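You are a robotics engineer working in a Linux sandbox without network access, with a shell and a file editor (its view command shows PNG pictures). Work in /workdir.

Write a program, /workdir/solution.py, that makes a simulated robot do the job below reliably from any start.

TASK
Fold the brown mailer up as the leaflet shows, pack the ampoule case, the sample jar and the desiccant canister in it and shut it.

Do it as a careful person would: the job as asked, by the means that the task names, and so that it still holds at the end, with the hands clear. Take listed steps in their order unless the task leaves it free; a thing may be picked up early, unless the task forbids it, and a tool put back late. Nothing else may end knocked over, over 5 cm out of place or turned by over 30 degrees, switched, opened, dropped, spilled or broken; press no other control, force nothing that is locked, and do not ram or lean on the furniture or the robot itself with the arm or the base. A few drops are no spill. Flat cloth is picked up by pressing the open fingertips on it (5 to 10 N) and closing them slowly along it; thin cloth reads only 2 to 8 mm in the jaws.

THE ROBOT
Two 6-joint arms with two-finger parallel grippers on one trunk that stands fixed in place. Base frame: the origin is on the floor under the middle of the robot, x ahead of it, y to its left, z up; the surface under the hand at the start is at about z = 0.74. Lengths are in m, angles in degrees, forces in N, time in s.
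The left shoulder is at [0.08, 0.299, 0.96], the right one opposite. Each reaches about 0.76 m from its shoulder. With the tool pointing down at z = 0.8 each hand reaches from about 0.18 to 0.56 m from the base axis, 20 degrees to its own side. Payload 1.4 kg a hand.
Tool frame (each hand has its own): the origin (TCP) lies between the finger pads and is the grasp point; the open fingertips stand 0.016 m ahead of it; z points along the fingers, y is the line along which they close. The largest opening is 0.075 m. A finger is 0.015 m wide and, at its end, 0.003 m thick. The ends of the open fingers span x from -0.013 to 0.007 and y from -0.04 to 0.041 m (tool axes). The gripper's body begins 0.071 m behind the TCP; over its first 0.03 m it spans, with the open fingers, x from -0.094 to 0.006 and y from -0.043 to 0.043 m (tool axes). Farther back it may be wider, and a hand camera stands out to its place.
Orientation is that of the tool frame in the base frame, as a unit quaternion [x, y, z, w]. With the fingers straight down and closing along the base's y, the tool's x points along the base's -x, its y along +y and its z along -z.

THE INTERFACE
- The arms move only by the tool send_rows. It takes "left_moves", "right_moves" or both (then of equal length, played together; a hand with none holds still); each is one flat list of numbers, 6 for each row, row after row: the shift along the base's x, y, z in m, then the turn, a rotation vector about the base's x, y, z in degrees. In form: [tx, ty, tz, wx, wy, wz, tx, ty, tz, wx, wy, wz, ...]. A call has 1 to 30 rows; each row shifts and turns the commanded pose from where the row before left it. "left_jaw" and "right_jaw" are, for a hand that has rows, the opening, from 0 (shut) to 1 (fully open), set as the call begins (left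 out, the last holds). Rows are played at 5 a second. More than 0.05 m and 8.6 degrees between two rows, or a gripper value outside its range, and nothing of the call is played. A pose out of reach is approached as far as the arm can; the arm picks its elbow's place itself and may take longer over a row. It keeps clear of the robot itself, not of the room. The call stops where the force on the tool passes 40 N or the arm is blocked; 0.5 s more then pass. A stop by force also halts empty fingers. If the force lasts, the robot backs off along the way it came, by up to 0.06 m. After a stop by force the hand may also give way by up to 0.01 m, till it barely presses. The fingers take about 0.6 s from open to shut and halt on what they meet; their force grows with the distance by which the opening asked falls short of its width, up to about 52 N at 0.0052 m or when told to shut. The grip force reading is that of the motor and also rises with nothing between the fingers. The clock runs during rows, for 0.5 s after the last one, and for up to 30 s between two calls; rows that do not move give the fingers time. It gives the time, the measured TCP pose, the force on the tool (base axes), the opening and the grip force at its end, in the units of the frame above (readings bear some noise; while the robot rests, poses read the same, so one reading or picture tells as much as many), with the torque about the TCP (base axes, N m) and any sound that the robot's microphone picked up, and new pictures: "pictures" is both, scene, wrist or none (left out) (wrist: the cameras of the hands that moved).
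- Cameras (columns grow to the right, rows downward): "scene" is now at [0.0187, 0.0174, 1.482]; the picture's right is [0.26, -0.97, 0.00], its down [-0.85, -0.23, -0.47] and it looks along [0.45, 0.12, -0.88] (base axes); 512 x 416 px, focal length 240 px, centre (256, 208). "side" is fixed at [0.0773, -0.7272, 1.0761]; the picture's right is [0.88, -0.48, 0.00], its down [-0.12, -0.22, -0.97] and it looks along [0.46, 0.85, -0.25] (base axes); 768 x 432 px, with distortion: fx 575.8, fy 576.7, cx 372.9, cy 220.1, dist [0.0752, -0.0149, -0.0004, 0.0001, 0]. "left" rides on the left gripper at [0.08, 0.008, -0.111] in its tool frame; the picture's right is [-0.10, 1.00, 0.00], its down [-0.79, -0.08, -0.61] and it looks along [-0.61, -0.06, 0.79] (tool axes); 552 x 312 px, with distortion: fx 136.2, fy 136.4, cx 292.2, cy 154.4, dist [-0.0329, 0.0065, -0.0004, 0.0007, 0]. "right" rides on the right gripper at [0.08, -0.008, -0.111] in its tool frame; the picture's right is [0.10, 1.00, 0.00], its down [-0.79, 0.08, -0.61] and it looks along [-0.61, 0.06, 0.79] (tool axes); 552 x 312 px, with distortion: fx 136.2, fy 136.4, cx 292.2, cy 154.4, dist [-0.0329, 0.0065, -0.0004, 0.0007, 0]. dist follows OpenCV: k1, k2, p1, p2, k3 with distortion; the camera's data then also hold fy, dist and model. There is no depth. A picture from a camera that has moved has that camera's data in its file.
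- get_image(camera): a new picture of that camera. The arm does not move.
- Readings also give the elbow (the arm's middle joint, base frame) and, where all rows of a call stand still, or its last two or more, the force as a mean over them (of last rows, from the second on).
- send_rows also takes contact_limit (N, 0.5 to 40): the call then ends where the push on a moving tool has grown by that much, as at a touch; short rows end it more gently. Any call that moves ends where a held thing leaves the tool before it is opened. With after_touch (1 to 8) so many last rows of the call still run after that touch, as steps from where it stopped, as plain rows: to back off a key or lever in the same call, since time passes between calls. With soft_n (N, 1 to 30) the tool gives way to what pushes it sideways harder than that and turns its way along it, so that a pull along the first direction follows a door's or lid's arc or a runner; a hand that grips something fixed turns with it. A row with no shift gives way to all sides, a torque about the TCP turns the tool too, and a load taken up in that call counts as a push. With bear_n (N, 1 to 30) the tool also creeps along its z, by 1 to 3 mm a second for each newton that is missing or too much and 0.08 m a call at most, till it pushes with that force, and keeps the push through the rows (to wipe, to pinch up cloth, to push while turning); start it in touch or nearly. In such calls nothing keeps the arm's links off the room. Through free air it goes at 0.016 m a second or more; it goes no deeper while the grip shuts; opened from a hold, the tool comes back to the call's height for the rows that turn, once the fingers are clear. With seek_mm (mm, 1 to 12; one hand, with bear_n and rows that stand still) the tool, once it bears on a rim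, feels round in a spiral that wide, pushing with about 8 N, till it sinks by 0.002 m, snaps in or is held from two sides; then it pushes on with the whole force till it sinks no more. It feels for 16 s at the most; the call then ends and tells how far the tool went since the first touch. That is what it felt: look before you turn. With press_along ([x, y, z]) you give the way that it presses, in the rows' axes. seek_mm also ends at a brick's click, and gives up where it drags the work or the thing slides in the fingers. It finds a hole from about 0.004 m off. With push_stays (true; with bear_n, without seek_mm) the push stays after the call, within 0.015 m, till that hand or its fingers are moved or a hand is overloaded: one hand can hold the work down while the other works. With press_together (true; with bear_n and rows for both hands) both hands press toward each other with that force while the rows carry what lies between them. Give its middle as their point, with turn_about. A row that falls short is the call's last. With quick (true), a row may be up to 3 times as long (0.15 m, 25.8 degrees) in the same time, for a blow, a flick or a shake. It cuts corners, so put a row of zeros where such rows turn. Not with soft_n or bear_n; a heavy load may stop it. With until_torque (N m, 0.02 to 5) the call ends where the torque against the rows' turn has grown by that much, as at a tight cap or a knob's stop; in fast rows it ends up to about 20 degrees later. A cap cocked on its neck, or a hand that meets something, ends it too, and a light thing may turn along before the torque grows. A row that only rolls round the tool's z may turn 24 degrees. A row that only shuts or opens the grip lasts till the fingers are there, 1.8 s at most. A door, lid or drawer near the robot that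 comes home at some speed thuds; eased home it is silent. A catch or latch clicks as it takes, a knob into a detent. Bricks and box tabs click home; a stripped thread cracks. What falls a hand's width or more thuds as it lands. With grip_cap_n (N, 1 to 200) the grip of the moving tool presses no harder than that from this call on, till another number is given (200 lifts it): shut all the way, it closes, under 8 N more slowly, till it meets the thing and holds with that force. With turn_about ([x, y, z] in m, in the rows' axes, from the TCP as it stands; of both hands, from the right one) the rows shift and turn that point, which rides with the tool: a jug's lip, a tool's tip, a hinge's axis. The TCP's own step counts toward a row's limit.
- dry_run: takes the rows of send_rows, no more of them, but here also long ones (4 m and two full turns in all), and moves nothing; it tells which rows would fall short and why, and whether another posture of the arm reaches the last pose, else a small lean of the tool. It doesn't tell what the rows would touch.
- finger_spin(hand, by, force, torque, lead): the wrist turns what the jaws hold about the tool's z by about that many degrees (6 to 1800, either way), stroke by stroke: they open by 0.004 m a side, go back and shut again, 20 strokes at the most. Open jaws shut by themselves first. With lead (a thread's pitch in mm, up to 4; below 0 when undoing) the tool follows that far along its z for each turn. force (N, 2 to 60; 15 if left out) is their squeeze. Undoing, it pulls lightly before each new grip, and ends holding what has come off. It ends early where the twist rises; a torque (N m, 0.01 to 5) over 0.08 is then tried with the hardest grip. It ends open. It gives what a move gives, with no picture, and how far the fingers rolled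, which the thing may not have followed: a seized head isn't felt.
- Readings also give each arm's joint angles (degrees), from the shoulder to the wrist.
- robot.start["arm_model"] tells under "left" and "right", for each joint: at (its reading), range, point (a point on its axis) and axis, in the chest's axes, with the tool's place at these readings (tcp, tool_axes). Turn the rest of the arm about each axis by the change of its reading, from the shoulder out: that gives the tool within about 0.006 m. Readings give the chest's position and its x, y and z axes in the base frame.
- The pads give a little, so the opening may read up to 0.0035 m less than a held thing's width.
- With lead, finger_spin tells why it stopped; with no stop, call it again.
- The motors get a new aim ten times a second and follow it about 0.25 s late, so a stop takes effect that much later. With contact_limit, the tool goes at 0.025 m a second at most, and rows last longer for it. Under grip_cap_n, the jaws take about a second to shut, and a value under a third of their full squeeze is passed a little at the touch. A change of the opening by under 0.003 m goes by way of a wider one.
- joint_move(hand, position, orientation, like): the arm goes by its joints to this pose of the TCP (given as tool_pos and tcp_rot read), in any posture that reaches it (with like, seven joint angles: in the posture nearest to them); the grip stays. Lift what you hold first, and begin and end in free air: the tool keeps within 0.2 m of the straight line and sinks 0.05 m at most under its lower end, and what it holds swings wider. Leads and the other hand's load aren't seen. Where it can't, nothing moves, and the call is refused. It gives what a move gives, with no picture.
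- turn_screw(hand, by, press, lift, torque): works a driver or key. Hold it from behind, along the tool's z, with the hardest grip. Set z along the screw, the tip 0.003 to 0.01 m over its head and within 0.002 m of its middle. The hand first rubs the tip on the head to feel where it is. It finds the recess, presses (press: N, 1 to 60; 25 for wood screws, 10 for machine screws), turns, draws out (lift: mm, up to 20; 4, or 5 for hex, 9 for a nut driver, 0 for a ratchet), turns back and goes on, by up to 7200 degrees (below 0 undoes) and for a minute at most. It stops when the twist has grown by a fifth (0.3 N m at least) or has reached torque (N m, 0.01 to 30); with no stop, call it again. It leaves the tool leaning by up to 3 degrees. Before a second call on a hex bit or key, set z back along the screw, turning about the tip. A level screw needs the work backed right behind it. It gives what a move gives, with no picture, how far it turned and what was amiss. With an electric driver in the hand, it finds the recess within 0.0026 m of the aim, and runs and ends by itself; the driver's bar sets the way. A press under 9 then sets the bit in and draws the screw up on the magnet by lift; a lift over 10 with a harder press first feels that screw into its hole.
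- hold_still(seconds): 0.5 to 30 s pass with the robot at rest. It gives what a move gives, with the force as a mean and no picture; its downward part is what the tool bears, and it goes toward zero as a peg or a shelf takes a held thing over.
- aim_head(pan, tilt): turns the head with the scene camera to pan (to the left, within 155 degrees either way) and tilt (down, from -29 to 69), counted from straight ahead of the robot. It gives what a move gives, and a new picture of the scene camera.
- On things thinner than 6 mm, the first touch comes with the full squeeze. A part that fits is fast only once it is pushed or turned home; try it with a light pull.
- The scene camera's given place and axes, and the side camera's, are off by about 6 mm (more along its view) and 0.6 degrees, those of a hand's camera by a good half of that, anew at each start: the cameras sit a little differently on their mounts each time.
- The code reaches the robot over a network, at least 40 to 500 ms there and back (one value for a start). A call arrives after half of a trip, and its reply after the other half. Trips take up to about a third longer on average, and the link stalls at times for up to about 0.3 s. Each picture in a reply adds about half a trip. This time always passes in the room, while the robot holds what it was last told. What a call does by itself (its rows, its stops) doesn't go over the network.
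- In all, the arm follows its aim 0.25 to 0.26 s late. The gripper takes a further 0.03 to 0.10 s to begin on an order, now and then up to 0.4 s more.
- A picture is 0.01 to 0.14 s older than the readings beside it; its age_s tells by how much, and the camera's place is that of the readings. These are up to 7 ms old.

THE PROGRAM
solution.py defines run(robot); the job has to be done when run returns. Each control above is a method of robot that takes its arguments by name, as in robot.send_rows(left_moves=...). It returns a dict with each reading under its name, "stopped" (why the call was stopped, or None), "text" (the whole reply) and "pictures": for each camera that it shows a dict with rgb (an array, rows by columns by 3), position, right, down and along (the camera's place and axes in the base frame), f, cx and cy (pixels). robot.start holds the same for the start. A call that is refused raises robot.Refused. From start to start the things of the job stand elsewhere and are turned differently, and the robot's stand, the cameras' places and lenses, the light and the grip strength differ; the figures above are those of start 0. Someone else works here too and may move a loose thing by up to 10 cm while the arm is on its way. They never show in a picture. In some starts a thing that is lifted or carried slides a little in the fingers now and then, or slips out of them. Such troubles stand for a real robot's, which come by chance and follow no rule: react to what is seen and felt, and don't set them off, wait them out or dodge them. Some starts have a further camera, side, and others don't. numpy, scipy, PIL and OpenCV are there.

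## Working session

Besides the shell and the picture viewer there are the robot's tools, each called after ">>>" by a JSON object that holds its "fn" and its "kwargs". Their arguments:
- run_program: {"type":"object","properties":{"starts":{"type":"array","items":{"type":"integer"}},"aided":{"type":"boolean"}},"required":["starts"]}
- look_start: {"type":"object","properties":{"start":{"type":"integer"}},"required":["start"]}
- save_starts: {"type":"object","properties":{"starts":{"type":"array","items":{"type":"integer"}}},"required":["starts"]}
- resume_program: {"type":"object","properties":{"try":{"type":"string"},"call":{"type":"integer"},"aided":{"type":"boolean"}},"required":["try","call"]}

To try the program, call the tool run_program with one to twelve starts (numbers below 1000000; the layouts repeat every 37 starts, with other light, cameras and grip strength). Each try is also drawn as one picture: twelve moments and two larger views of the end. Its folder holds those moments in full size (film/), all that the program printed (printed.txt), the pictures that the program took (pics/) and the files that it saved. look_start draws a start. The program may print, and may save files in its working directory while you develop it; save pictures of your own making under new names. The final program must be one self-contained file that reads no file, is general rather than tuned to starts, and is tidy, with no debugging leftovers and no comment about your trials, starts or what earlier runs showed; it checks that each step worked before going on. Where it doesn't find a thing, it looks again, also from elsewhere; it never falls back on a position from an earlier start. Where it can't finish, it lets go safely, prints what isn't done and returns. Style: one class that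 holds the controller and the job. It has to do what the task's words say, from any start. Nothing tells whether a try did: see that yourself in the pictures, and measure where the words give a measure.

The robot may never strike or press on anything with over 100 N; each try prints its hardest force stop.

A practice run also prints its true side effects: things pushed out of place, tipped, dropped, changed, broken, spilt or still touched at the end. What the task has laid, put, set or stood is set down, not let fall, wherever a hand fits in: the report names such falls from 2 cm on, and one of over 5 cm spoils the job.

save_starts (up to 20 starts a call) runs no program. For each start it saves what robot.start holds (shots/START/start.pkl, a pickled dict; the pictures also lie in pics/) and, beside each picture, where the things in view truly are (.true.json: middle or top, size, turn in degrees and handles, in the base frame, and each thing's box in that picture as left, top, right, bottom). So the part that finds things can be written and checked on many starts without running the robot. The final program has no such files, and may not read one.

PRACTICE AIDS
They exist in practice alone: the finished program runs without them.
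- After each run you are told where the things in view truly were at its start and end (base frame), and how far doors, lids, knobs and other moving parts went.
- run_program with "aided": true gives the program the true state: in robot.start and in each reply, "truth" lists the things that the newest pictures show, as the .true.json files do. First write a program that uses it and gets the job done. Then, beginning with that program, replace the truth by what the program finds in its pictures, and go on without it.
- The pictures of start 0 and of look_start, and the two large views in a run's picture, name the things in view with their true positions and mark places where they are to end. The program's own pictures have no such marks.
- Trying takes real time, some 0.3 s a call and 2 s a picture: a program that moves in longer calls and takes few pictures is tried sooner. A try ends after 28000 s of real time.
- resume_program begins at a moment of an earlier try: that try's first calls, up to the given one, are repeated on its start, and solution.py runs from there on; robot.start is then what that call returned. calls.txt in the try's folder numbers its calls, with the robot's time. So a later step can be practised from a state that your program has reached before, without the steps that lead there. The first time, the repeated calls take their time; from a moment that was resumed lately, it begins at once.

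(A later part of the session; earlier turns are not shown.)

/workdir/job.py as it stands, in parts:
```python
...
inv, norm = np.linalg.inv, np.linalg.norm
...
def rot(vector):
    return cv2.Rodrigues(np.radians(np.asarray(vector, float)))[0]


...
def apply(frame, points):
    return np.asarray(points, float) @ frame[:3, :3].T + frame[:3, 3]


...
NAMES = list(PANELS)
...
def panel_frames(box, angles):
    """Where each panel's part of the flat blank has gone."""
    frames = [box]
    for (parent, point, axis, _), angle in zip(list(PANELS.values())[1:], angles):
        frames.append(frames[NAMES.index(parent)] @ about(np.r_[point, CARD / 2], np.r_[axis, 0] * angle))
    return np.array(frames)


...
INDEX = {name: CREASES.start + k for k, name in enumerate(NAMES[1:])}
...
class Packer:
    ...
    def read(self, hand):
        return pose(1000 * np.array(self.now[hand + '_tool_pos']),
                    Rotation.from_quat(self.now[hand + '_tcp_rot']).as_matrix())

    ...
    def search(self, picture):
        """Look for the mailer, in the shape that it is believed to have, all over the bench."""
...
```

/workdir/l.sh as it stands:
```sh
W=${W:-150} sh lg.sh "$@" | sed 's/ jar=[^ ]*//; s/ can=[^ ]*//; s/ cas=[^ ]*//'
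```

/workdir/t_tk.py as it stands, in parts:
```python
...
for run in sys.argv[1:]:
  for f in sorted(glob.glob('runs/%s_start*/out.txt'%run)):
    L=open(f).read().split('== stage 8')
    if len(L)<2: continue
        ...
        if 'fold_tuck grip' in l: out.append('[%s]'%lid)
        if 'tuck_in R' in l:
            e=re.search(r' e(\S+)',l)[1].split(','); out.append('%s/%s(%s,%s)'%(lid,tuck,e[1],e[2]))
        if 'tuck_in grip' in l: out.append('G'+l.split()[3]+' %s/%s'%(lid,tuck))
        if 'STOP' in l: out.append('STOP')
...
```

```bash
cd /workdir; cat p0.py
```

```text
"""Fold a roll-end mailer, pack it and shut it.  Lengths are in mm, angles in degrees, forces in N."""
import itertools
import re

import cv2
import numpy as np
from scipy.ndimage import map_coordinates
from scipy.spatial.distance import cdist
from scipy.spatial.transform import Rotation

inv, norm = np.linalg.inv, np.linalg.norm
TABLE = 740.0
FREE = np.zeros(3)                                            # no force

# ---------------------------------------------------------------- geometry


def rot(vector):
    return cv2.Rodrigues(np.radians(np.asarray(vector, float)))[0]


def rotvec(matrix):
    return Rotation.from_matrix(matrix[:3, :3]).as_rotvec(degrees=True)


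def pose(position=(0, 0, 0), matrix=np.eye(3)):
    out = np.eye(4)
    out[:3, :3], out[:3, 3] = matrix, position
    return out


def nudge(six):
    return pose(six[:3], rot(six[3:]))


def about(point, vector):
    matrix = rot(vector)
    return pose(point - matrix @ point, matrix)


def apply(frame, points):
    return np.asarray(points, float) @ frame[:3, :3].T + frame[:3, 3]


def shifted(frame, shift):
    return pose(frame[:3, 3] + shift, frame[:3, :3])


def on_table(place):
    """The frame at (x, y, yaw)."""
    return pose((place[0], place[1], TABLE), rot((0, 0, place[2])))


def way(frame, force=(0, 0, 0)):
    """A frame as a waypoint."""
    return frame[:3, 3], frame[:3, :3], force


def blend(a, b, t):
    return pose(a[:3, 3] + t * (b[:3, 3] - a[:3, 3]), rot(t * rotvec(b @ inv(a))) @ a[:3, :3])


def wrap(angle):
    return (angle + 180) % 360 - 180


def cosd(angle):
    return np.cos(np.radians(angle))


def sind(angle):
    return np.sin(np.radians(angle))


def atand(y, x):
    return np.degrees(np.arctan2(y, x))


def ramp(value, low, high):
    return np.clip((value - low) / (high - low), 0, 1)


def attitude(heading, pitch=0, lean=0):
    """Hand whose camera looks along heading; pitch swings its tip ahead, lean swings it to the left."""
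    return rot((0, 0, heading)) @ rot((lean, 0, 0)) @ rot((0, 180 - pitch, 0))


def project(picture, points):
    """Pixels of points given in the camera's frame."""
    depth = np.maximum(points[..., 2], 1e-3)
    a, b = points[..., 0] / depth, points[..., 1] / depth
    if 'dist' in picture:
        k1, k2, p1, p2, k3 = picture['dist']
        r = np.minimum(a * a + b * b, 8)
        s = 1 + r * (k1 + r * (k2 + r * k3))
        a, b = a * s + 2 * p1 * a * b + p2 * (r + 2 * a * a), b * s + p1 * (r + 2 * b * b) + 2 * p2 * a * b
    return np.stack([picture['f'] * a + picture['cx'], picture.get('fy', picture['f']) * b + picture['cy']], -1)


def sample(image, pixels, outside=np.nan):
    return map_coordinates(image, [pixels[..., 1], pixels[..., 0]], order=1, cval=outside)


# ---------------------------------------------------------------- the arms

HANDS = ('left', 'right')
SIDE, OTHER = {'left': 1, 'right': -1}, {'left': 'right', 'right': 'left'}
TIP = pose((1, -0.7, 16))                                     # middle of the fingertips in the tool frame
UPPER, FORE, FORE_BEND = 264.0, np.hypot(245, 60), atand(60, 245)
STIFFNESS = np.radians([80, 70, 80, 16, 16, 10]) * 1000       # N mm per degree
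FRICTION = np.array([0.3, 0.72, 0.52, 0.48, 0.52, 0.45])      # degrees by which each joint trails
FLEX = 0.09                                                   # give of the links, as a share of the joints'
PAD_GIVE = 0.03                                               # mm by which the jaws read less for each N of grip
MOST_GIVE = 140                                               # a hand that trails by more counts as blocked
SHORTFALL = r'(left|right) hand out of reach.*?row (\d+).*?short by ([\d.]+) m and ([\d.]+)'
LOWEST, HIGHEST = np.array([-148, -88, 2, -88, 2, -118]), np.array([173, 118, 175, 88, 178, 118])
# A finger's outline as its camera sees it: height along the tool, thickness, slanted edge.
FINGER = np.array([[12, 6, 0, -6, -12, -20, -28, -36, -44],
                   [3.22, 4.19, 5.25, 6.31, 7.55, 10.74, 14.08, 17.43, 20.77],
                   [-7.28, -12.69, -17.86, -21.71, -25.56, -30.65, -35.86, -41.87, -47.39]]).T
# Points on the outline of the shut fingers, from their tips.
SHUT = np.array([(x, s * np.interp(-z, -FINGER[:, 0], FINGER[:, 1]), z - 16)
                 for z in range(16, -45, -2) for s in (1, -1)
                 for x in (5, np.interp(-z, -FINGER[:, 0], FINGER[:, 2]) - 1)])


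def forward(hand, angles):
    """Tool pose, and a point on and the direction of each joint's axis."""
    s = SIDE[hand]
    points = np.array([[60, 300 * s, 920], [80, 300 * s, 960], [80, 300 * s, 1224], [325, 300 * s, 1284],
                       [399, 300 * s, 1284], [399, 300 * s, 1284]], float)
    axes = np.array([[0, 0, -s], [0, 1, 0], [0, 1, 0], [0, 1, 0], [0, 0, s], [-s, 0, 0]], float)
    frame = np.eye(4)
    for i, angle in enumerate(angles - np.array([0, 0, 90, 0, 90, 0])):
        step = about(points[i], axes[i] * angle)
        points[i], axes[i] = apply(frame, points[i]), frame[:3, :3] @ axes[i]
        frame = frame @ step
    return frame @ pose((565.4, 300 * s, 1240), rot((0, 90, 0))), points, axes


def inverse(hand, tool):
    """Joint angles for a tool pose, and how much reach is left."""
    s, x, z = SIDE[hand], tool[:3, 0], tool[:3, 2]
    wrist = tool[:3, 3] - 166.4 * z - 44 * x - (60, 300 * s, 960)
    azimuth = atand(wrist[1], wrist[0])
    out, across = np.array([cosd(azimuth), sind(azimuth), 0]), np.array([-sind(azimuth), cosd(azimuth), 0])
    link = z - across * (z @ across)
    link /= norm(link)
    down = np.cross(across, link)
    r, h = (wrist - 74 * link) @ out - 20, (wrist - 74 * link)[2]
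    span = min(np.hypot(r, h), UPPER + FORE - 4)
    cosine = (UPPER ** 2 + span ** 2 - FORE ** 2) / (2 * UPPER * span)
    rise = atand(h, r) + np.degrees(np.arccos(np.clip(cosine, -1, 1)))
    q2 = 90 - rise
    q3 = 90 + FORE_BEND - q2 - atand(h - UPPER * sind(rise), r - UPPER * cosd(rise))
    q4 = wrap(90 - atand(link[2], link @ out) - q2 - q3)
    q5 = 90 + s * np.degrees(np.arcsin(z @ across))
    q6 = -s * atand(np.cross(down, x) @ z, down @ x)
    return np.array([-s * azimuth, q2, q3, q4, q5, q6]), UPPER + FORE - np.hypot(r, h)


def arm_spheres(hand, angles, gap=0):
    """Centres and radii of spheres that cover the hand and the arm."""
    def chain(a, b, count):
        return list(np.linspace(a, b, count))

    tool, joints, axes = forward(hand, angles)
    parts = chain((-44, 0, -112, 35), (-44, 0, -200, 35), 4)
    parts += chain((0, 0, -125, 10), (60, 8 * SIDE[hand], -122, 10), 4)
    for s in (1, -1):
        parts += chain((0, s * (gap / 2 + 1), 10, 7), (-22, s * (gap / 2 + 8), -52, 24), 5)
        parts += chain((-14, 26 * s, -88, 22), (-76, 26 * s, -88, 22), 3)
    parts = np.array(parts + [(88, 8 * SIDE[hand], -121, 20)])
    parts[:, :3] = apply(tool, parts[:, :3])
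    links = ([joints[4] + 52 * SIDE[hand] * axes[4]] + chain(joints[4], joints[3], 3) + chain(joints[3], joints[2], 6)
             + chain(joints[2], joints[1], 6))
    return np.vstack([parts, np.c_[links, [40] * len(links)]])


def stretch(hand, places):
    """How far places lie from the upright axis of an arm's shoulder."""
    return np.hypot(places[..., 0] - 60, places[..., 1] - 300 * SIDE[hand])


def bearing(hand, place):
    return atand(place[1] - 300 * SIDE[hand], place[0] - 60)


def apart(a, b):
    """The room between two sets of spheres."""
    return (cdist(a[:, :3], b[:, :3]) - a[:, 3:] - b[:, 3]).min()


# The plate on which the arms stand.
PLATE_MIDDLE, PLATE_HALF = np.array([45, 0, 817]), np.array([122, 425, 30])

# ---------------------------------------------------------------- the mailer
# Its frame: origin under the middle of the floor, u along its length, v toward the lid, z up.

CARD = 3.0
MIDDLE = np.array([0, 55, 0])                                 # of the flat blank
SPOTS = [(0, -80), (0, 245)] + [(s * u, v) for s in (1, -1) for u, v in   # where it may be pressed
                                ((185, 0), (122, 0), (70, -80), (55, 20), (112, 80), (50, 140), (100, 175), (50, 238))]
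WALLS = ('front', 'back')
LINE = 30                                                     # the u at which the front and back walls are worked
SPRING = 1.15                                                 # N mm that each mm of a crease bears


def make_panels():
    """name: (parent, point on its crease, crease direction, anticlockwise outline) in the flat blank."""
    def both(half):
        return half + [(-u, v) for u, v in half[::-1] if u]

    panels = {'floor': (None, None, None, both([(93.3, -54), (93.3, 54)])),
              'front': ('floor', (0, -54), (-1, 0),
                        both([(0, -101.5), (7, -104.4), (10, -111.3), (90, -111.3), (90, -54)])),
              'back': ('floor', (0, 54), (1, 0), both([(90, 54), (90, 112.2)])),
              'lid': ('back', (0, 112.2), (1, 0), both([(82, 112.2), (82, 216.8)])),
              'tuck': ('lid', (0, 216.8), (1, 0), both([(77, 216.8), (77, 250), (72, 262.5), (59, 268)]))}
    ear = [(90, 56.5), (135, 57), (138, 60), (138, 94), (118, 108.5), (90, 109.5)]
    wing = [(82, 113), (96, 118), (110, 130), (121, 146), (130, 165), (130, 193), (82, 209)]
    inner = [(158, -51), (213.5, -48.5), (213.5, -38), (216.5, -36), (216.5, -20), (213.5, -18)]
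    for hand, s in (('left', -1), ('right', 1)):
        for name, parent, outline in (
                ('front ear', 'front', [(u, -v) for u, v in ear[:1] + ear[:0:-1]]), ('back ear', 'back', ear),
                ('wing', 'lid', wing), ('outer', 'floor', [(93.3, -56), (151.3, -54.5), (151.3, 54.5), (93.3, 56)]),
                ('rim', hand + ' outer', [(151.3, -51.5), (158, -51), (158, 51), (151.3, 51.5)]),
                ('inner', hand + ' rim', inner + [(u, -v) for u, v in inner[::-1]])):
            panels[hand + ' ' + name] = (parent, (s * outline[0][0], 0), (0, -s), [(s * u, v) for u, v in outline[::s]])
    return panels


PANELS = make_panels()
NAMES = list(PANELS)


def radius_of(name, points):
    """How far points of the flat blank lie from a panel's crease."""
    _, point, (a, b), _ = PANELS[name]
    return (np.asarray(points) - point) @ (-b, a)


LENGTH = {name: np.ptp(np.array(outline)[abs(radius_of(name, outline)) < 0.1] @ axis)
          for name, (parent, _, axis, outline) in PANELS.items() if parent}


def make_blank():
    """A map of which panel lies where, points along the panels' edges, and which creases carry which panel."""
    chart = np.full((800, 900), -1, np.int16)
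    edges, carried = [], np.eye(len(NAMES), dtype=bool)
    for k, (parent, _, _, outline) in enumerate(PANELS.values()):
        outline = np.array(outline, float)
        cv2.fillPoly(chart, [np.round((outline + (225, 120)) * 2).astype(np.int32)], k)
        if parent:
            carried[k] |= carried[NAMES.index(parent)]
        for a, b in zip(outline, np.roll(outline, -1, 0)):
            length = norm(b - a)
            along = (b - a) / length
            edges += [[k, *(a + t * along), along[1], -along[0]]
                      for t in np.linspace(2.5, length - 2.5, max(int(length / 5), 1)) if length > 6]
    return chart, np.array(edges), carried


CHART, EDGES, CARRIED = make_blank()
CORNERS = np.array([(u, v, CARD / 2, 1) for _, _, _, outline in PANELS.values() for u, v in outline])
CORNER_PANEL = np.array([k for k, (_, _, _, outline) in enumerate(PANELS.values()) for _ in outline])


def panel_frames(box, angles):
    """Where each panel's part of the flat blank has gone."""
    frames = [box]
    for (parent, point, axis, _), angle in zip(list(PANELS.values())[1:], angles):
        frames.append(frames[NAMES.index(parent)] @ about(np.r_[point, CARD / 2], np.r_[axis, 0] * angle))
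    return np.array(frames)


def panel_at(points):
    """The number of the panel at each of these points of the flat blank, or -1."""
    cell = np.clip(np.round((points[..., :2] + (225, 120)) * 2), 0, (899, 799)).astype(int)
    return CHART[cell[..., 1], cell[..., 0]]


def hinge_at(point, outward, rising=(0, 0, 1)):
    """A frame on a crease: x runs out along the unfolded panel, y the way it is folded."""
    return pose(point, np.array([outward, rising, np.cross(outward, rising)], float).T)


def around(hinge, angle, radius, matrix, back=0, push=0, grip=0):
    """A waypoint behind a panel at that angle, pushing it on, and toward its crease with grip."""
    frame = hinge @ pose(matrix=rot((0, 0, angle)))
    return apply(frame, (radius, -back, 0)), matrix, frame[:3, :3] @ (-grip, push, 0)


def leaning(lean):
    """A hand beside the mailer that lies across; its fingers lean toward the front wall."""
    return attitude(180, 0, lean)


def on_line(v, z, lean):
    return (LINE, v, z), leaning(lean)


def first_hit(frames, eye, points):
    """For rays from the eye through points: where they first meet card, as a share of the way to the point."""
    best = np.full(len(points), np.inf)
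    for k, frame in enumerate(inv(frames)):
        a, ray = apply(frame, eye), (points - eye) @ frame[:3, :3].T
        t = (CARD / 2 - a[2]) / np.where(abs(ray[:, 2]) < 1e-6, 1e-6, ray[:, 2])
        best = np.where((panel_at(a + t[:, None] * ray) == k) & (t > 0), np.minimum(best, t), best)
    return best
```

```bash
cd /workdir; cat > t_tk2.py <<'E'
import sys,glob,re
from job import *
def fr(name,**a):
    ang=[a.get(n,0) for n in INDEX]
    return panel_frames(np.eye(4),ang)[NAMES.index(name)]
for run in sys.argv[1:]:
  for f in sorted(glob.glob('runs/%s_start*/out.txt'%run)):
    L=open(f).read().split('== stage 8')
    if len(L)<2: continue
    A=dict(lid=0,tuck=0,back=90); out=[]; leans=[42,40,33,24,14,13]
    for l in L[1].split('\n'):
        if 'SEE' not in l:
            for k in A:
                m=re.search(r' %s=(-?\d+)'%k,l); A[k]=int(m[1]) if m else A[k]
        if 'tuck_in R' in l and leans:
            lean=leans.pop(0); p=np.array(eval(l.split()[3]),float); g=float(re.search(r' g(\d+)',l)[1])
            q=apply(inv(fr('tuck',**A)),p-rot((lean,0,0))[:,1]*g/2)
            r=apply(inv(fr('lid',**A)),p+rot((lean,0,0))[:,1]*g/2)
            out.append('%d/%d/%d r%.0f,%.0f'%(A['back'],A['lid'],A['tuck'],q[1]-216.8,q[2])+(' rear %.0f,%.0f F%s'%(216.8-r[1],r[2],re.search(r' F(\S+)',l)[1]) if not leans else ''))
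        if 'tuck_in grip' in l: out.append('G'+l.split()[3]); break
    print(f[5:17],' | '.join(out))
E
python t_tk2.py 088 091 092
```

```text
088_start149 84/33/58 r30,0 | 84/48/64 r28,1 | 84/54/72 r27,3 | 85/56/86 r26,5 | 85/58/98 r25,5 | 84/57/104 r27,5 rear 39,-9 F-1,6,-4 | G33.0/7N
088_start153 84/35/58 r30,-3 | 85/50/61 r26,-2 | 85/54/74 r25,2 | 85/57/88 r25,4 | 85/58/99 r26,5 | 85/57/106 r26,6 rear 40,-10 F-1,5,-3 | G34.9/5N
088_start160 83/34/60 r31,-4 | 83/51/62 r28,-3 | 83/58/75 r27,-1 | 83/61/89 r26,-1 | 83/61/101 r26,-0 | 83/60/107 r26,0 rear 36,-8 F-1,7,-4 | G31.2/3N
088_start171 84/36/55 r28,-4 | 84/52/59 r27,-1 | 84/56/71 r26,2 | 84/59/88 r26,3 | 84/59/101 r27,5 | 84/57/108 r28,6 rear 41,-10 F0,5,-2 | G34.4/11N
088_start186 85/35/58 r29,-3 | 85/51/61 r24,-3 | 85/56/71 r23,0 | 85/60/86 r23,2 | 85/61/97 r23,4 | 85/59/105 r24,4 rear 39,-11 F0,5,-2 | G31.6/3N
088_start188 84/34/64 r32,-3 | 84/49/68 r32,-2 | 84/55/77 r29,-0 | 84/57/92 r30,1 | 84/58/105 r29,1 | 84/56/111 r30,1 rear 38,-7 F0,5,-2 | G34.9/11N
088_start189 83/34/57 r32,-1 | 83/49/63 r30,-1 | 83/54/74 r28,2 | 83/57/88 r28,3 | 83/57/99 r30,4 | 83/57/105 r29,4 rear 39,-8 F-1,5,-3 | G34.7/6N
088_start190 83/36/58 r30,-2 | 84/51/63 r27,0 | 84/55/72 r26,2 | 84/57/88 r26,4 | 84/58/100 r28,5 | 84/57/106 r27,5 rear 39,-10 F0,4,-2 | G34.0/10N
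088_start191 85/32/61 r35,-3 | 85/45/66 r35,0 | 85/51/79 r32,1 | 85/52/95 r33,3 | 85/52/108 r34,4 | 85/51/114 r34,4 rear 41,-7 F-1,4,-3 | G39.1/6N
088_start197 83/35/58 r33,-3 | 84/50/65 r28,-3 | 84/57/75 r27,-0 | 84/59/88 r25,1 | 84/60/100 r26,2 | 83/58/108 r29,0 rear 36,-7 F-1,6,-3 | G34.1/6N
091_start185 85/32/61 r33,-1 | 85/47/66 r32,-1 | 85/50/78 r32,2 | 85/52/94 r32,3 | 85/53/105 r32,4 | 85/53/111 r31,4 rear 40,-8 F0,4,-3 | G37.3/10N
091_start187 85/33/60 r31,-2 | 85/50/62 r26,-1 | 85/55/74 r25,-0 | 85/59/89 r24,1 | 85/60/102 r24,2 | 85/58/111 r24,2 rear 39,-11 F-1,6,-3 | G31.7/12N
091_start192 85/34/59 r29,-3 | 85/49/64 r28,-1 | 85/54/76 r26,1 | 85/58/90 r27,1 | 85/59/100 r26,2 | 85/58/107 r27,1 rear 38,-8 F0,6,-2 | G32.8/4N
091_start193 84/32/59 r35,-2 | 84/47/65 r33,0 | 84/51/77 r32,3 | 84/53/92 r32,4 | 84/54/103 r32,4 | 84/53/110 r31,4 rear 39,-8 F-2,5,-5 | G36.5/11N
091_start194 85/32/61 r31,-2 | 85/48/67 r28,-1 | 85/54/77 r25,-1 | 85/57/92 r26,1 | 85/58/103 r25,2 | 85/57/110 r27,1 rear 38,-10 F-2,7,-5 | G33.1/11N
091_start195 85/30/64 r34,-1 | 85/45/70 r32,-0 | 85/51/80 r31,3 | 85/52/94 r32,3 | 85/52/106 r32,4 | 85/52/113 r32,4 rear 40,-8 F-1,4,-3 | G37.6/7N
091_start196 85/31/62 r32,-3 | 85/47/65 r30,-1 | 85/52/76 r28,2 | 85/55/91 r28,3 | 85/57/103 r28,4 | 85/56/109 r27,4 rear 39,-10 F-1,6,-4 | G35.2/6N
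091_start199 84/34/60 r32,-3 | 84/48/66 r31,-0 | 84/52/77 r31,3 | 84/54/91 r31,4 | 84/55/104 r31,5 | 84/54/110 r32,5 rear 40,-8 F-1,4,-3 | G36.7/7N
091_start200 85/36/60 r26,-6 | 85/51/62 r26,-3 | 85/56/73 r22,-1 | 85/60/87 r23,2 | 85/60/99 r25,4 | 85/59/106 r24,4 rear 39,-11 F1,5,-2 | G33.9/6N
091_start201 84/35/59 r31,-4 | 84/50/66 r29,-2 | 84/54/76 r27,-1 | 84/58/90 r27,1 | 84/58/103 r28,3 | 84/57/110 r28,2 rear 39,-9 F0,5,-3 | G35.1/6N
091_start234 83/36/56 r31,-3 | 83/51/64 r29,-2 | 83/58/75 r26,-2 | 83/61/89 r26,-1 | 83/62/100 r25,-0 | 83/61/106 r25,0 rear 36,-9 F-1,7,-4 | G32.3/7N
092_start198 83/33/60 r33,-3 | 83/48/65 r31,-1 | 83/53/77 r30,2 | 83/57/90 r30,1 | 83/58/103 r30,2 | 83/56/110 r31,2 rear 38,-7 F-1,5,-4 | G34.3/12N
092_start202 83/34/60 r33,-3 | 83/50/65 r30,-2 | 83/55/74 r28,0 | 83/59/90 r29,1 | 83/59/102 r29,1 | 83/58/108 r28,1 rear 37,-8 F-1,6,-3 | G31.2/2N
092_start203 83/34/59 r34,-1 | 84/49/65 r30,-3 | 84/54/77 r29,-0 | 84/57/93 r28,0 | 84/57/105 r29,1 | 84/55/112 r28,2 rear 38,-10 F-1,5,-4 | G35.4/8N
092_start204 85/32/60 r30,-3 | 85/48/64 r27,-2 | 85/54/76 r26,1 | 85/58/90 r24,1 | 85/59/102 r27,3 | 85/58/109 r25,2 rear 38,-11 F-1,6,-4 | G32.7/8N
092_start205 83/34/57 r33,-1 | 83/50/62 r29,-1 | 83/56/74 r26,1 | 83/59/90 r27,1 | 83/60/100 r28,2 | 83/59/107 r27,2 rear 38,-8 F-1,5,-3 | G32.8/8N
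092_start206 87/31/61 r28,-4 | 87/47/67 r24,-3 | 87/54/76 r23,1 | 87/58/90 r22,1 | 87/60/103 r22,2 | 87/59/106 r21,5 rear 41,-13 F-1,6,-3 | G32.1/2N
092_start207 83/36/60 r30,-1 | 83/52/64 r28,0 | 83/57/71 r26,2 | 83/60/86 r26,2 | 83/60/99 r26,2 | 83/60/105 r26,2 rear 37,-9 F0,5,-2 | G31.8/6N
092_start208 83/36/57 r31,-4 | 83/53/62 r28,-4 | 83/57/74 r28,-1 | 83/61/89 r26,-0 | 83/62/101 r25,0 | 83/60/109 r26,1 rear 37,-9 F0,6,-2 | G33.5/9N
092_start209 84/34/60 r31,-2 | 84/50/63 r28,-2 | 84/56/76 r24,0 | 84/58/90 r26,2 | 84/60/101 r24,2 | 84/58/109 r25,2 rear 37,-10 F0,5,-3 | G31.2/3N
092_start210 85/33/60 r29,-2 | 85/50/64 r26,-2 | 85/56/73 r23,-1 | 85/58/90 r25,2 | 85/60/101 r25,2 | 85/59/108 r24,2 rear 38,-10 F0,6,-3 | G32.6/5N
092_start211 83/36/58 r30,-1 | 83/52/63 r27,-2 | 83/57/70 r25,2 | 83/61/84 r24,2 | 83/62/96 r25,3 | 83/61/104 r24,3 rear 37,-10 F0,6,-3 | G30.9/1N
092_start212 83/36/58 r31,-3 | 83/51/62 r30,-2 | 83/56/75 r28,-0 | 83/59/90 r27,1 | 83/60/102 r27,1 | 83/58/110 r27,1 rear 37,-9 F0,5,-3 | G33.5/6N
```

```bash
cd /workdir; python - <<'E'
s=open('t_tk2.py').read()
s=s.replace("        if 'tuck_in grip' in l: out.append('G'+l.split()[3]); break\n","        if 'tuck_in grip' in l: out.append('G'+l.split()[3])\n        if '!!' in l: out.append(l[:12]+l[-25:]+'\\n   '); leans=[42,40,33,24,14,13]\n")
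s=s.replace("    print(f[5:17],' | '.join(out))","    if L[1].count('fold_tuck grip')>1: print(f[5:17],' | '.join(out))")
open('t_tk3.py','w').write(s)
E
python t_tk3.py 078 079 087 088 091 092; awk '/== stage 8/,0' runs/091_start187/out.txt | sed 's/ jar=[^ ]*//; s/ can=[^ ]*//; s/ cas=[^ ]*//' | cut -c1-150 | sed -n 26,60p;  awk '/== stage 8/,0' runs/088_start186/out.txt | sed 's/ jar=[^ ]*//; s/ can=[^ ]*//; s/ cas=[^ ]*//' | cut -c1-150 | sed -n 26,50p
```

```text
092_start211 83/36/58 r30,-1 | 83/52/63 r27,-2 | 83/57/70 r25,2 | 83/61/84 r24,2 | 83/62/96 r25,3 | 83/61/104 r24,3 rear 37,-10 F0,6,-3 | G30.9/1N | G30.9/1N | !! Setback whe tuck against the wings
    | 84/33/65 r33,-4 | 84/46/69 r35,-2 | 84/51/84 r33,-0 | 84/54/99 r31,0 | 84/32/99 r57,23 | 86/20/114 r59,18 rear 42,-1 F1,-3,0 | !! Setback w has strayed from its way
    | 86/30/65 r33,-2 | 86/43/70 r33,-2 | 86/51/86 r29,-0 | 86/50/103 r36,-0 | 86/19/65 r30,66 | 86/23/64 r24,58 rear 46,2 F2,-4,2 | !! Setback w has strayed from its way
    | 86/29/66 r33,-2 | 86/44/73 r32,-2 | 86/49/85 r30,-0 | 86/51/102 r33,0 | 86/27/103 r60,23 | 88/17/116 r61,18 rear 43,1 F1,-2,0 | !! Setback w has strayed from its way
    | 88/27/66 r32,-2 | 88/41/76 r33,0 | 88/46/86 r32,1 | 88/48/103 r34,1 | 88/16/67 r33,67 | 88/13/68 r33,68 rear 47,-2 F0,0,0 | !! Setback we is now the measured one
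    | 88/27/66 r32,-2 | 88/41/74 r33,-0 | 88/46/87 r31,1 | 88/46/104 r36,0 | 88/16/67 r32,68 | 88/14/67 r29,68 rear 48,-2 F0,0,0 | !! Setback we is now the measured one
    | 88/26/66 r33,-2 | 88/41/75 r32,-1 | 88/46/88 r30,1 | 88/45/106 r39,0 | 88/16/67 r33,67 | 88/17/67 r23,60 rear 46,0 F0,0,0 | !! Setback we is now the measured one
    | !! Gave up: t done: shutting the lid.
   
382 tuck_in R 14,-14,114 e6,-2,-7 F0,3,-1 g58 lid=59 tuck=89
383 tuck_in R 13,-7,104 e5,-8,-9 F-1,6,-3 g58 lid=60 tuck=102
384 tuck_in R 14,-8,104 e6,-7,-8 F-1,6,-3 g46 lid=58 tuck=111
385 tuck_in grip 31.7/12N lid=56 tuck=116 M=442,51,-89/0
386 tuck_in R 14,-15,96 e6,-3,-3 F-1,4,-3 g32 lid=63 M=443,51,-89/0
387 tuck_in R 15,-19,84 e7,-2,-1 F-3,5,-5 g32 lid=72 M=443,51,-88/0
388 STOP tuck_in stopped in row 2 (right hand): the held thing left the tool; the commanded pose is now the measured one
389 tuck_in L -86,-16,56 e5,-5,-9 F1,-1,-25 g5 Lbe=91 Lfe=90 Linn=87 lid=82 tuck=94 M=452,51,-85/0
390 tuck_in R 15,-21,68 e7,-1,-4 F-1,4,-1 g31 lid=84 tuck=96
390 tuck_in R 15,-21,68 e7,-1,-4 F-1,4,-1 g31 
!! Setback with shutting the lid: the fingers do not hold the tuck against the wings
391 let_go R 14,-23,67 e-1,-2,-1 F0,1,0 g31 lid=85 tuck=92
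392 let_go grip 30.9/0N 
393 let_go/release R 38,-40,103 e-1,2,3 F0,0,0 g31 M=452,50,-85/0
394 let_go L -86,-14,62 e0,3,6 F1,1,-3 g6 
395 let_go grip 22.1/0N Lbe=89 lid=82 tuck=93 M=453,44,-85/0
396 let_go/release L -89,-24,94 e-4,-7,-7 F0,0,2 g22 
397 look_at_lid/stand_by L -174,-8,179 e-4,-8,-11 F0,-3,9 g22 R 171,0,193 e1,0,3 F0,0,-1 g31 front=89
399 settle l 0,0,0 r 0,0,0 
402 SEARCH 455,45,-86
402 SEE 452,47,-85 err -1,3,0 lid=84 tuck=88 s l r 1.0s 
-- shutting the lid call 402 t=876 cpu=28
403 press_rim/fly L -93,-11,89 e-1,-1,0 F0,0,0 g6 front=90
404 press_rim/press L -96,-16,59 e-3,-6,-6 F0,0,-2 g6 M=452,44,-85/0
405 press_rim/press L -92,-13,61 e-2,-3,-4 F0,0,-2 g6 Lrim=92 lid=86 tuck=92 M=453,44,-85/0
406 press_rim/press L -91,-15,56 e-1,-5,-9 F2,-1,-24 g5 Lbe=90
407 press_lid/fly R 10,-8,99 e2,-1,-1 F0,0,0
408 press_lid R 15,-28,59 e7,-11,-17 F1,-2,-6 back=86 lid=97 tuck=82
410 leave_lid/release R 9,-16,146 e1,1,0 F0,0,0 M=453,43,-85/0
411 leave_lid/release L -90,-11,96 e0,-1,1 F0,0,-2 g6
412 look_at_lid/stand_by L -182,13,189 e-1,-1,-1 F0,0,1 g6 R 170,-18,187 e1,-1,-3 F0,0,1 front=89
412 SEE 453,46,-85 err 0,3,0 lid=98 tuck=78 s l r 0.4s 
!! The mailer is folded, packed and shut.
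413 work/park L -258,-101,320 e-1,-1,0 F0,0,0 g6 R 326,-155,319 e1,-2,-1 F0,0,0 front=90
END call 413 t=916 cpu=28 
367 tuck_in R 13,-9,103 e5,-8,-10 F0,5,-2 g46 lid=59 tuck=105
368 STOP tuck_in stopped in row 3 (right hand): the held thing left the tool; the commanded pose is now the measured one
369 tuck_in L -86,-9,62 e5,-1,-3 F2,-1,-27 g5 Lwin=93 lid=60 Rwin=94 tuck=106 M=453,50,-88/0
370 tuck_in grip 31.6/3N
370 tuck_in grip 31.6/3N 
371 tuck_in R 14,-15,93 e6,-2,-6 F-1,3,-2 g32 lid=68
372 tuck_in R 14,-19,80 e6,-1,-7 F-1,3,-1 g32 lid=76 M=454,50,-87/0
373 STOP tuck_in stopped in row 2 (right hand): the held thing left the tool; the commanded pose is now the measured one
374 tuck_in L -85,-8,61 e7,0,-3 F2,-1,-27 g5 lid=84 tuck=93 M=457,48,-86/0
375 tuck_in R 16,-22,71 e8,-1,-6 F-2,4,-2 g31 lid=83 tuck=94
375 tuck_in R 16,-22,71 e8,-1,-6 F-2,4,-2 g31 
!! Setback with shutting the lid: the fingers do not hold the tuck against the wings
376 let_go R 13,-24,71 e-3,-2,0 F0,0,0 g31 tuck=93
377 let_go grip 31.0/0N 
379 let_go L -85,-6,63 e-1,2,2 F1,0,-1 g5
380 let_go grip 21.1/0N Lbe=89 Lfe=90 M=458,44,-86/0
381 let_go/release L -90,-18,97 e-6,-10,-9 F1,1,2 g21 
382 look_at_lid/stand_by L -176,-7,178 e-6,-8,-12 F1,-3,10 g21 R 171,0,192 e1,1,2 F0,0,-1 g31 
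384 settle l 0,0,1 r 0,0,0 
387 SEARCH 450,45,-80
387 SEE 456,45,-85 err -2,1,1 lid=84 tuck=100 s l r 0.9s 
-- shutting the lid call 387 t=846 cpu=25
389 press_rim/press L -93,-11,64 e-2,-1,-1 F1,0,-4 g4 Lbe=90
390 press_rim/press L -91,-14,62 e0,-4,-3 F3,0,-26 g4 Lbe=91 Lfe=91
391 press_lid/fly R 7,-7,98 e-1,1,-1 F0,0,0 M=458,44,-85/0
```

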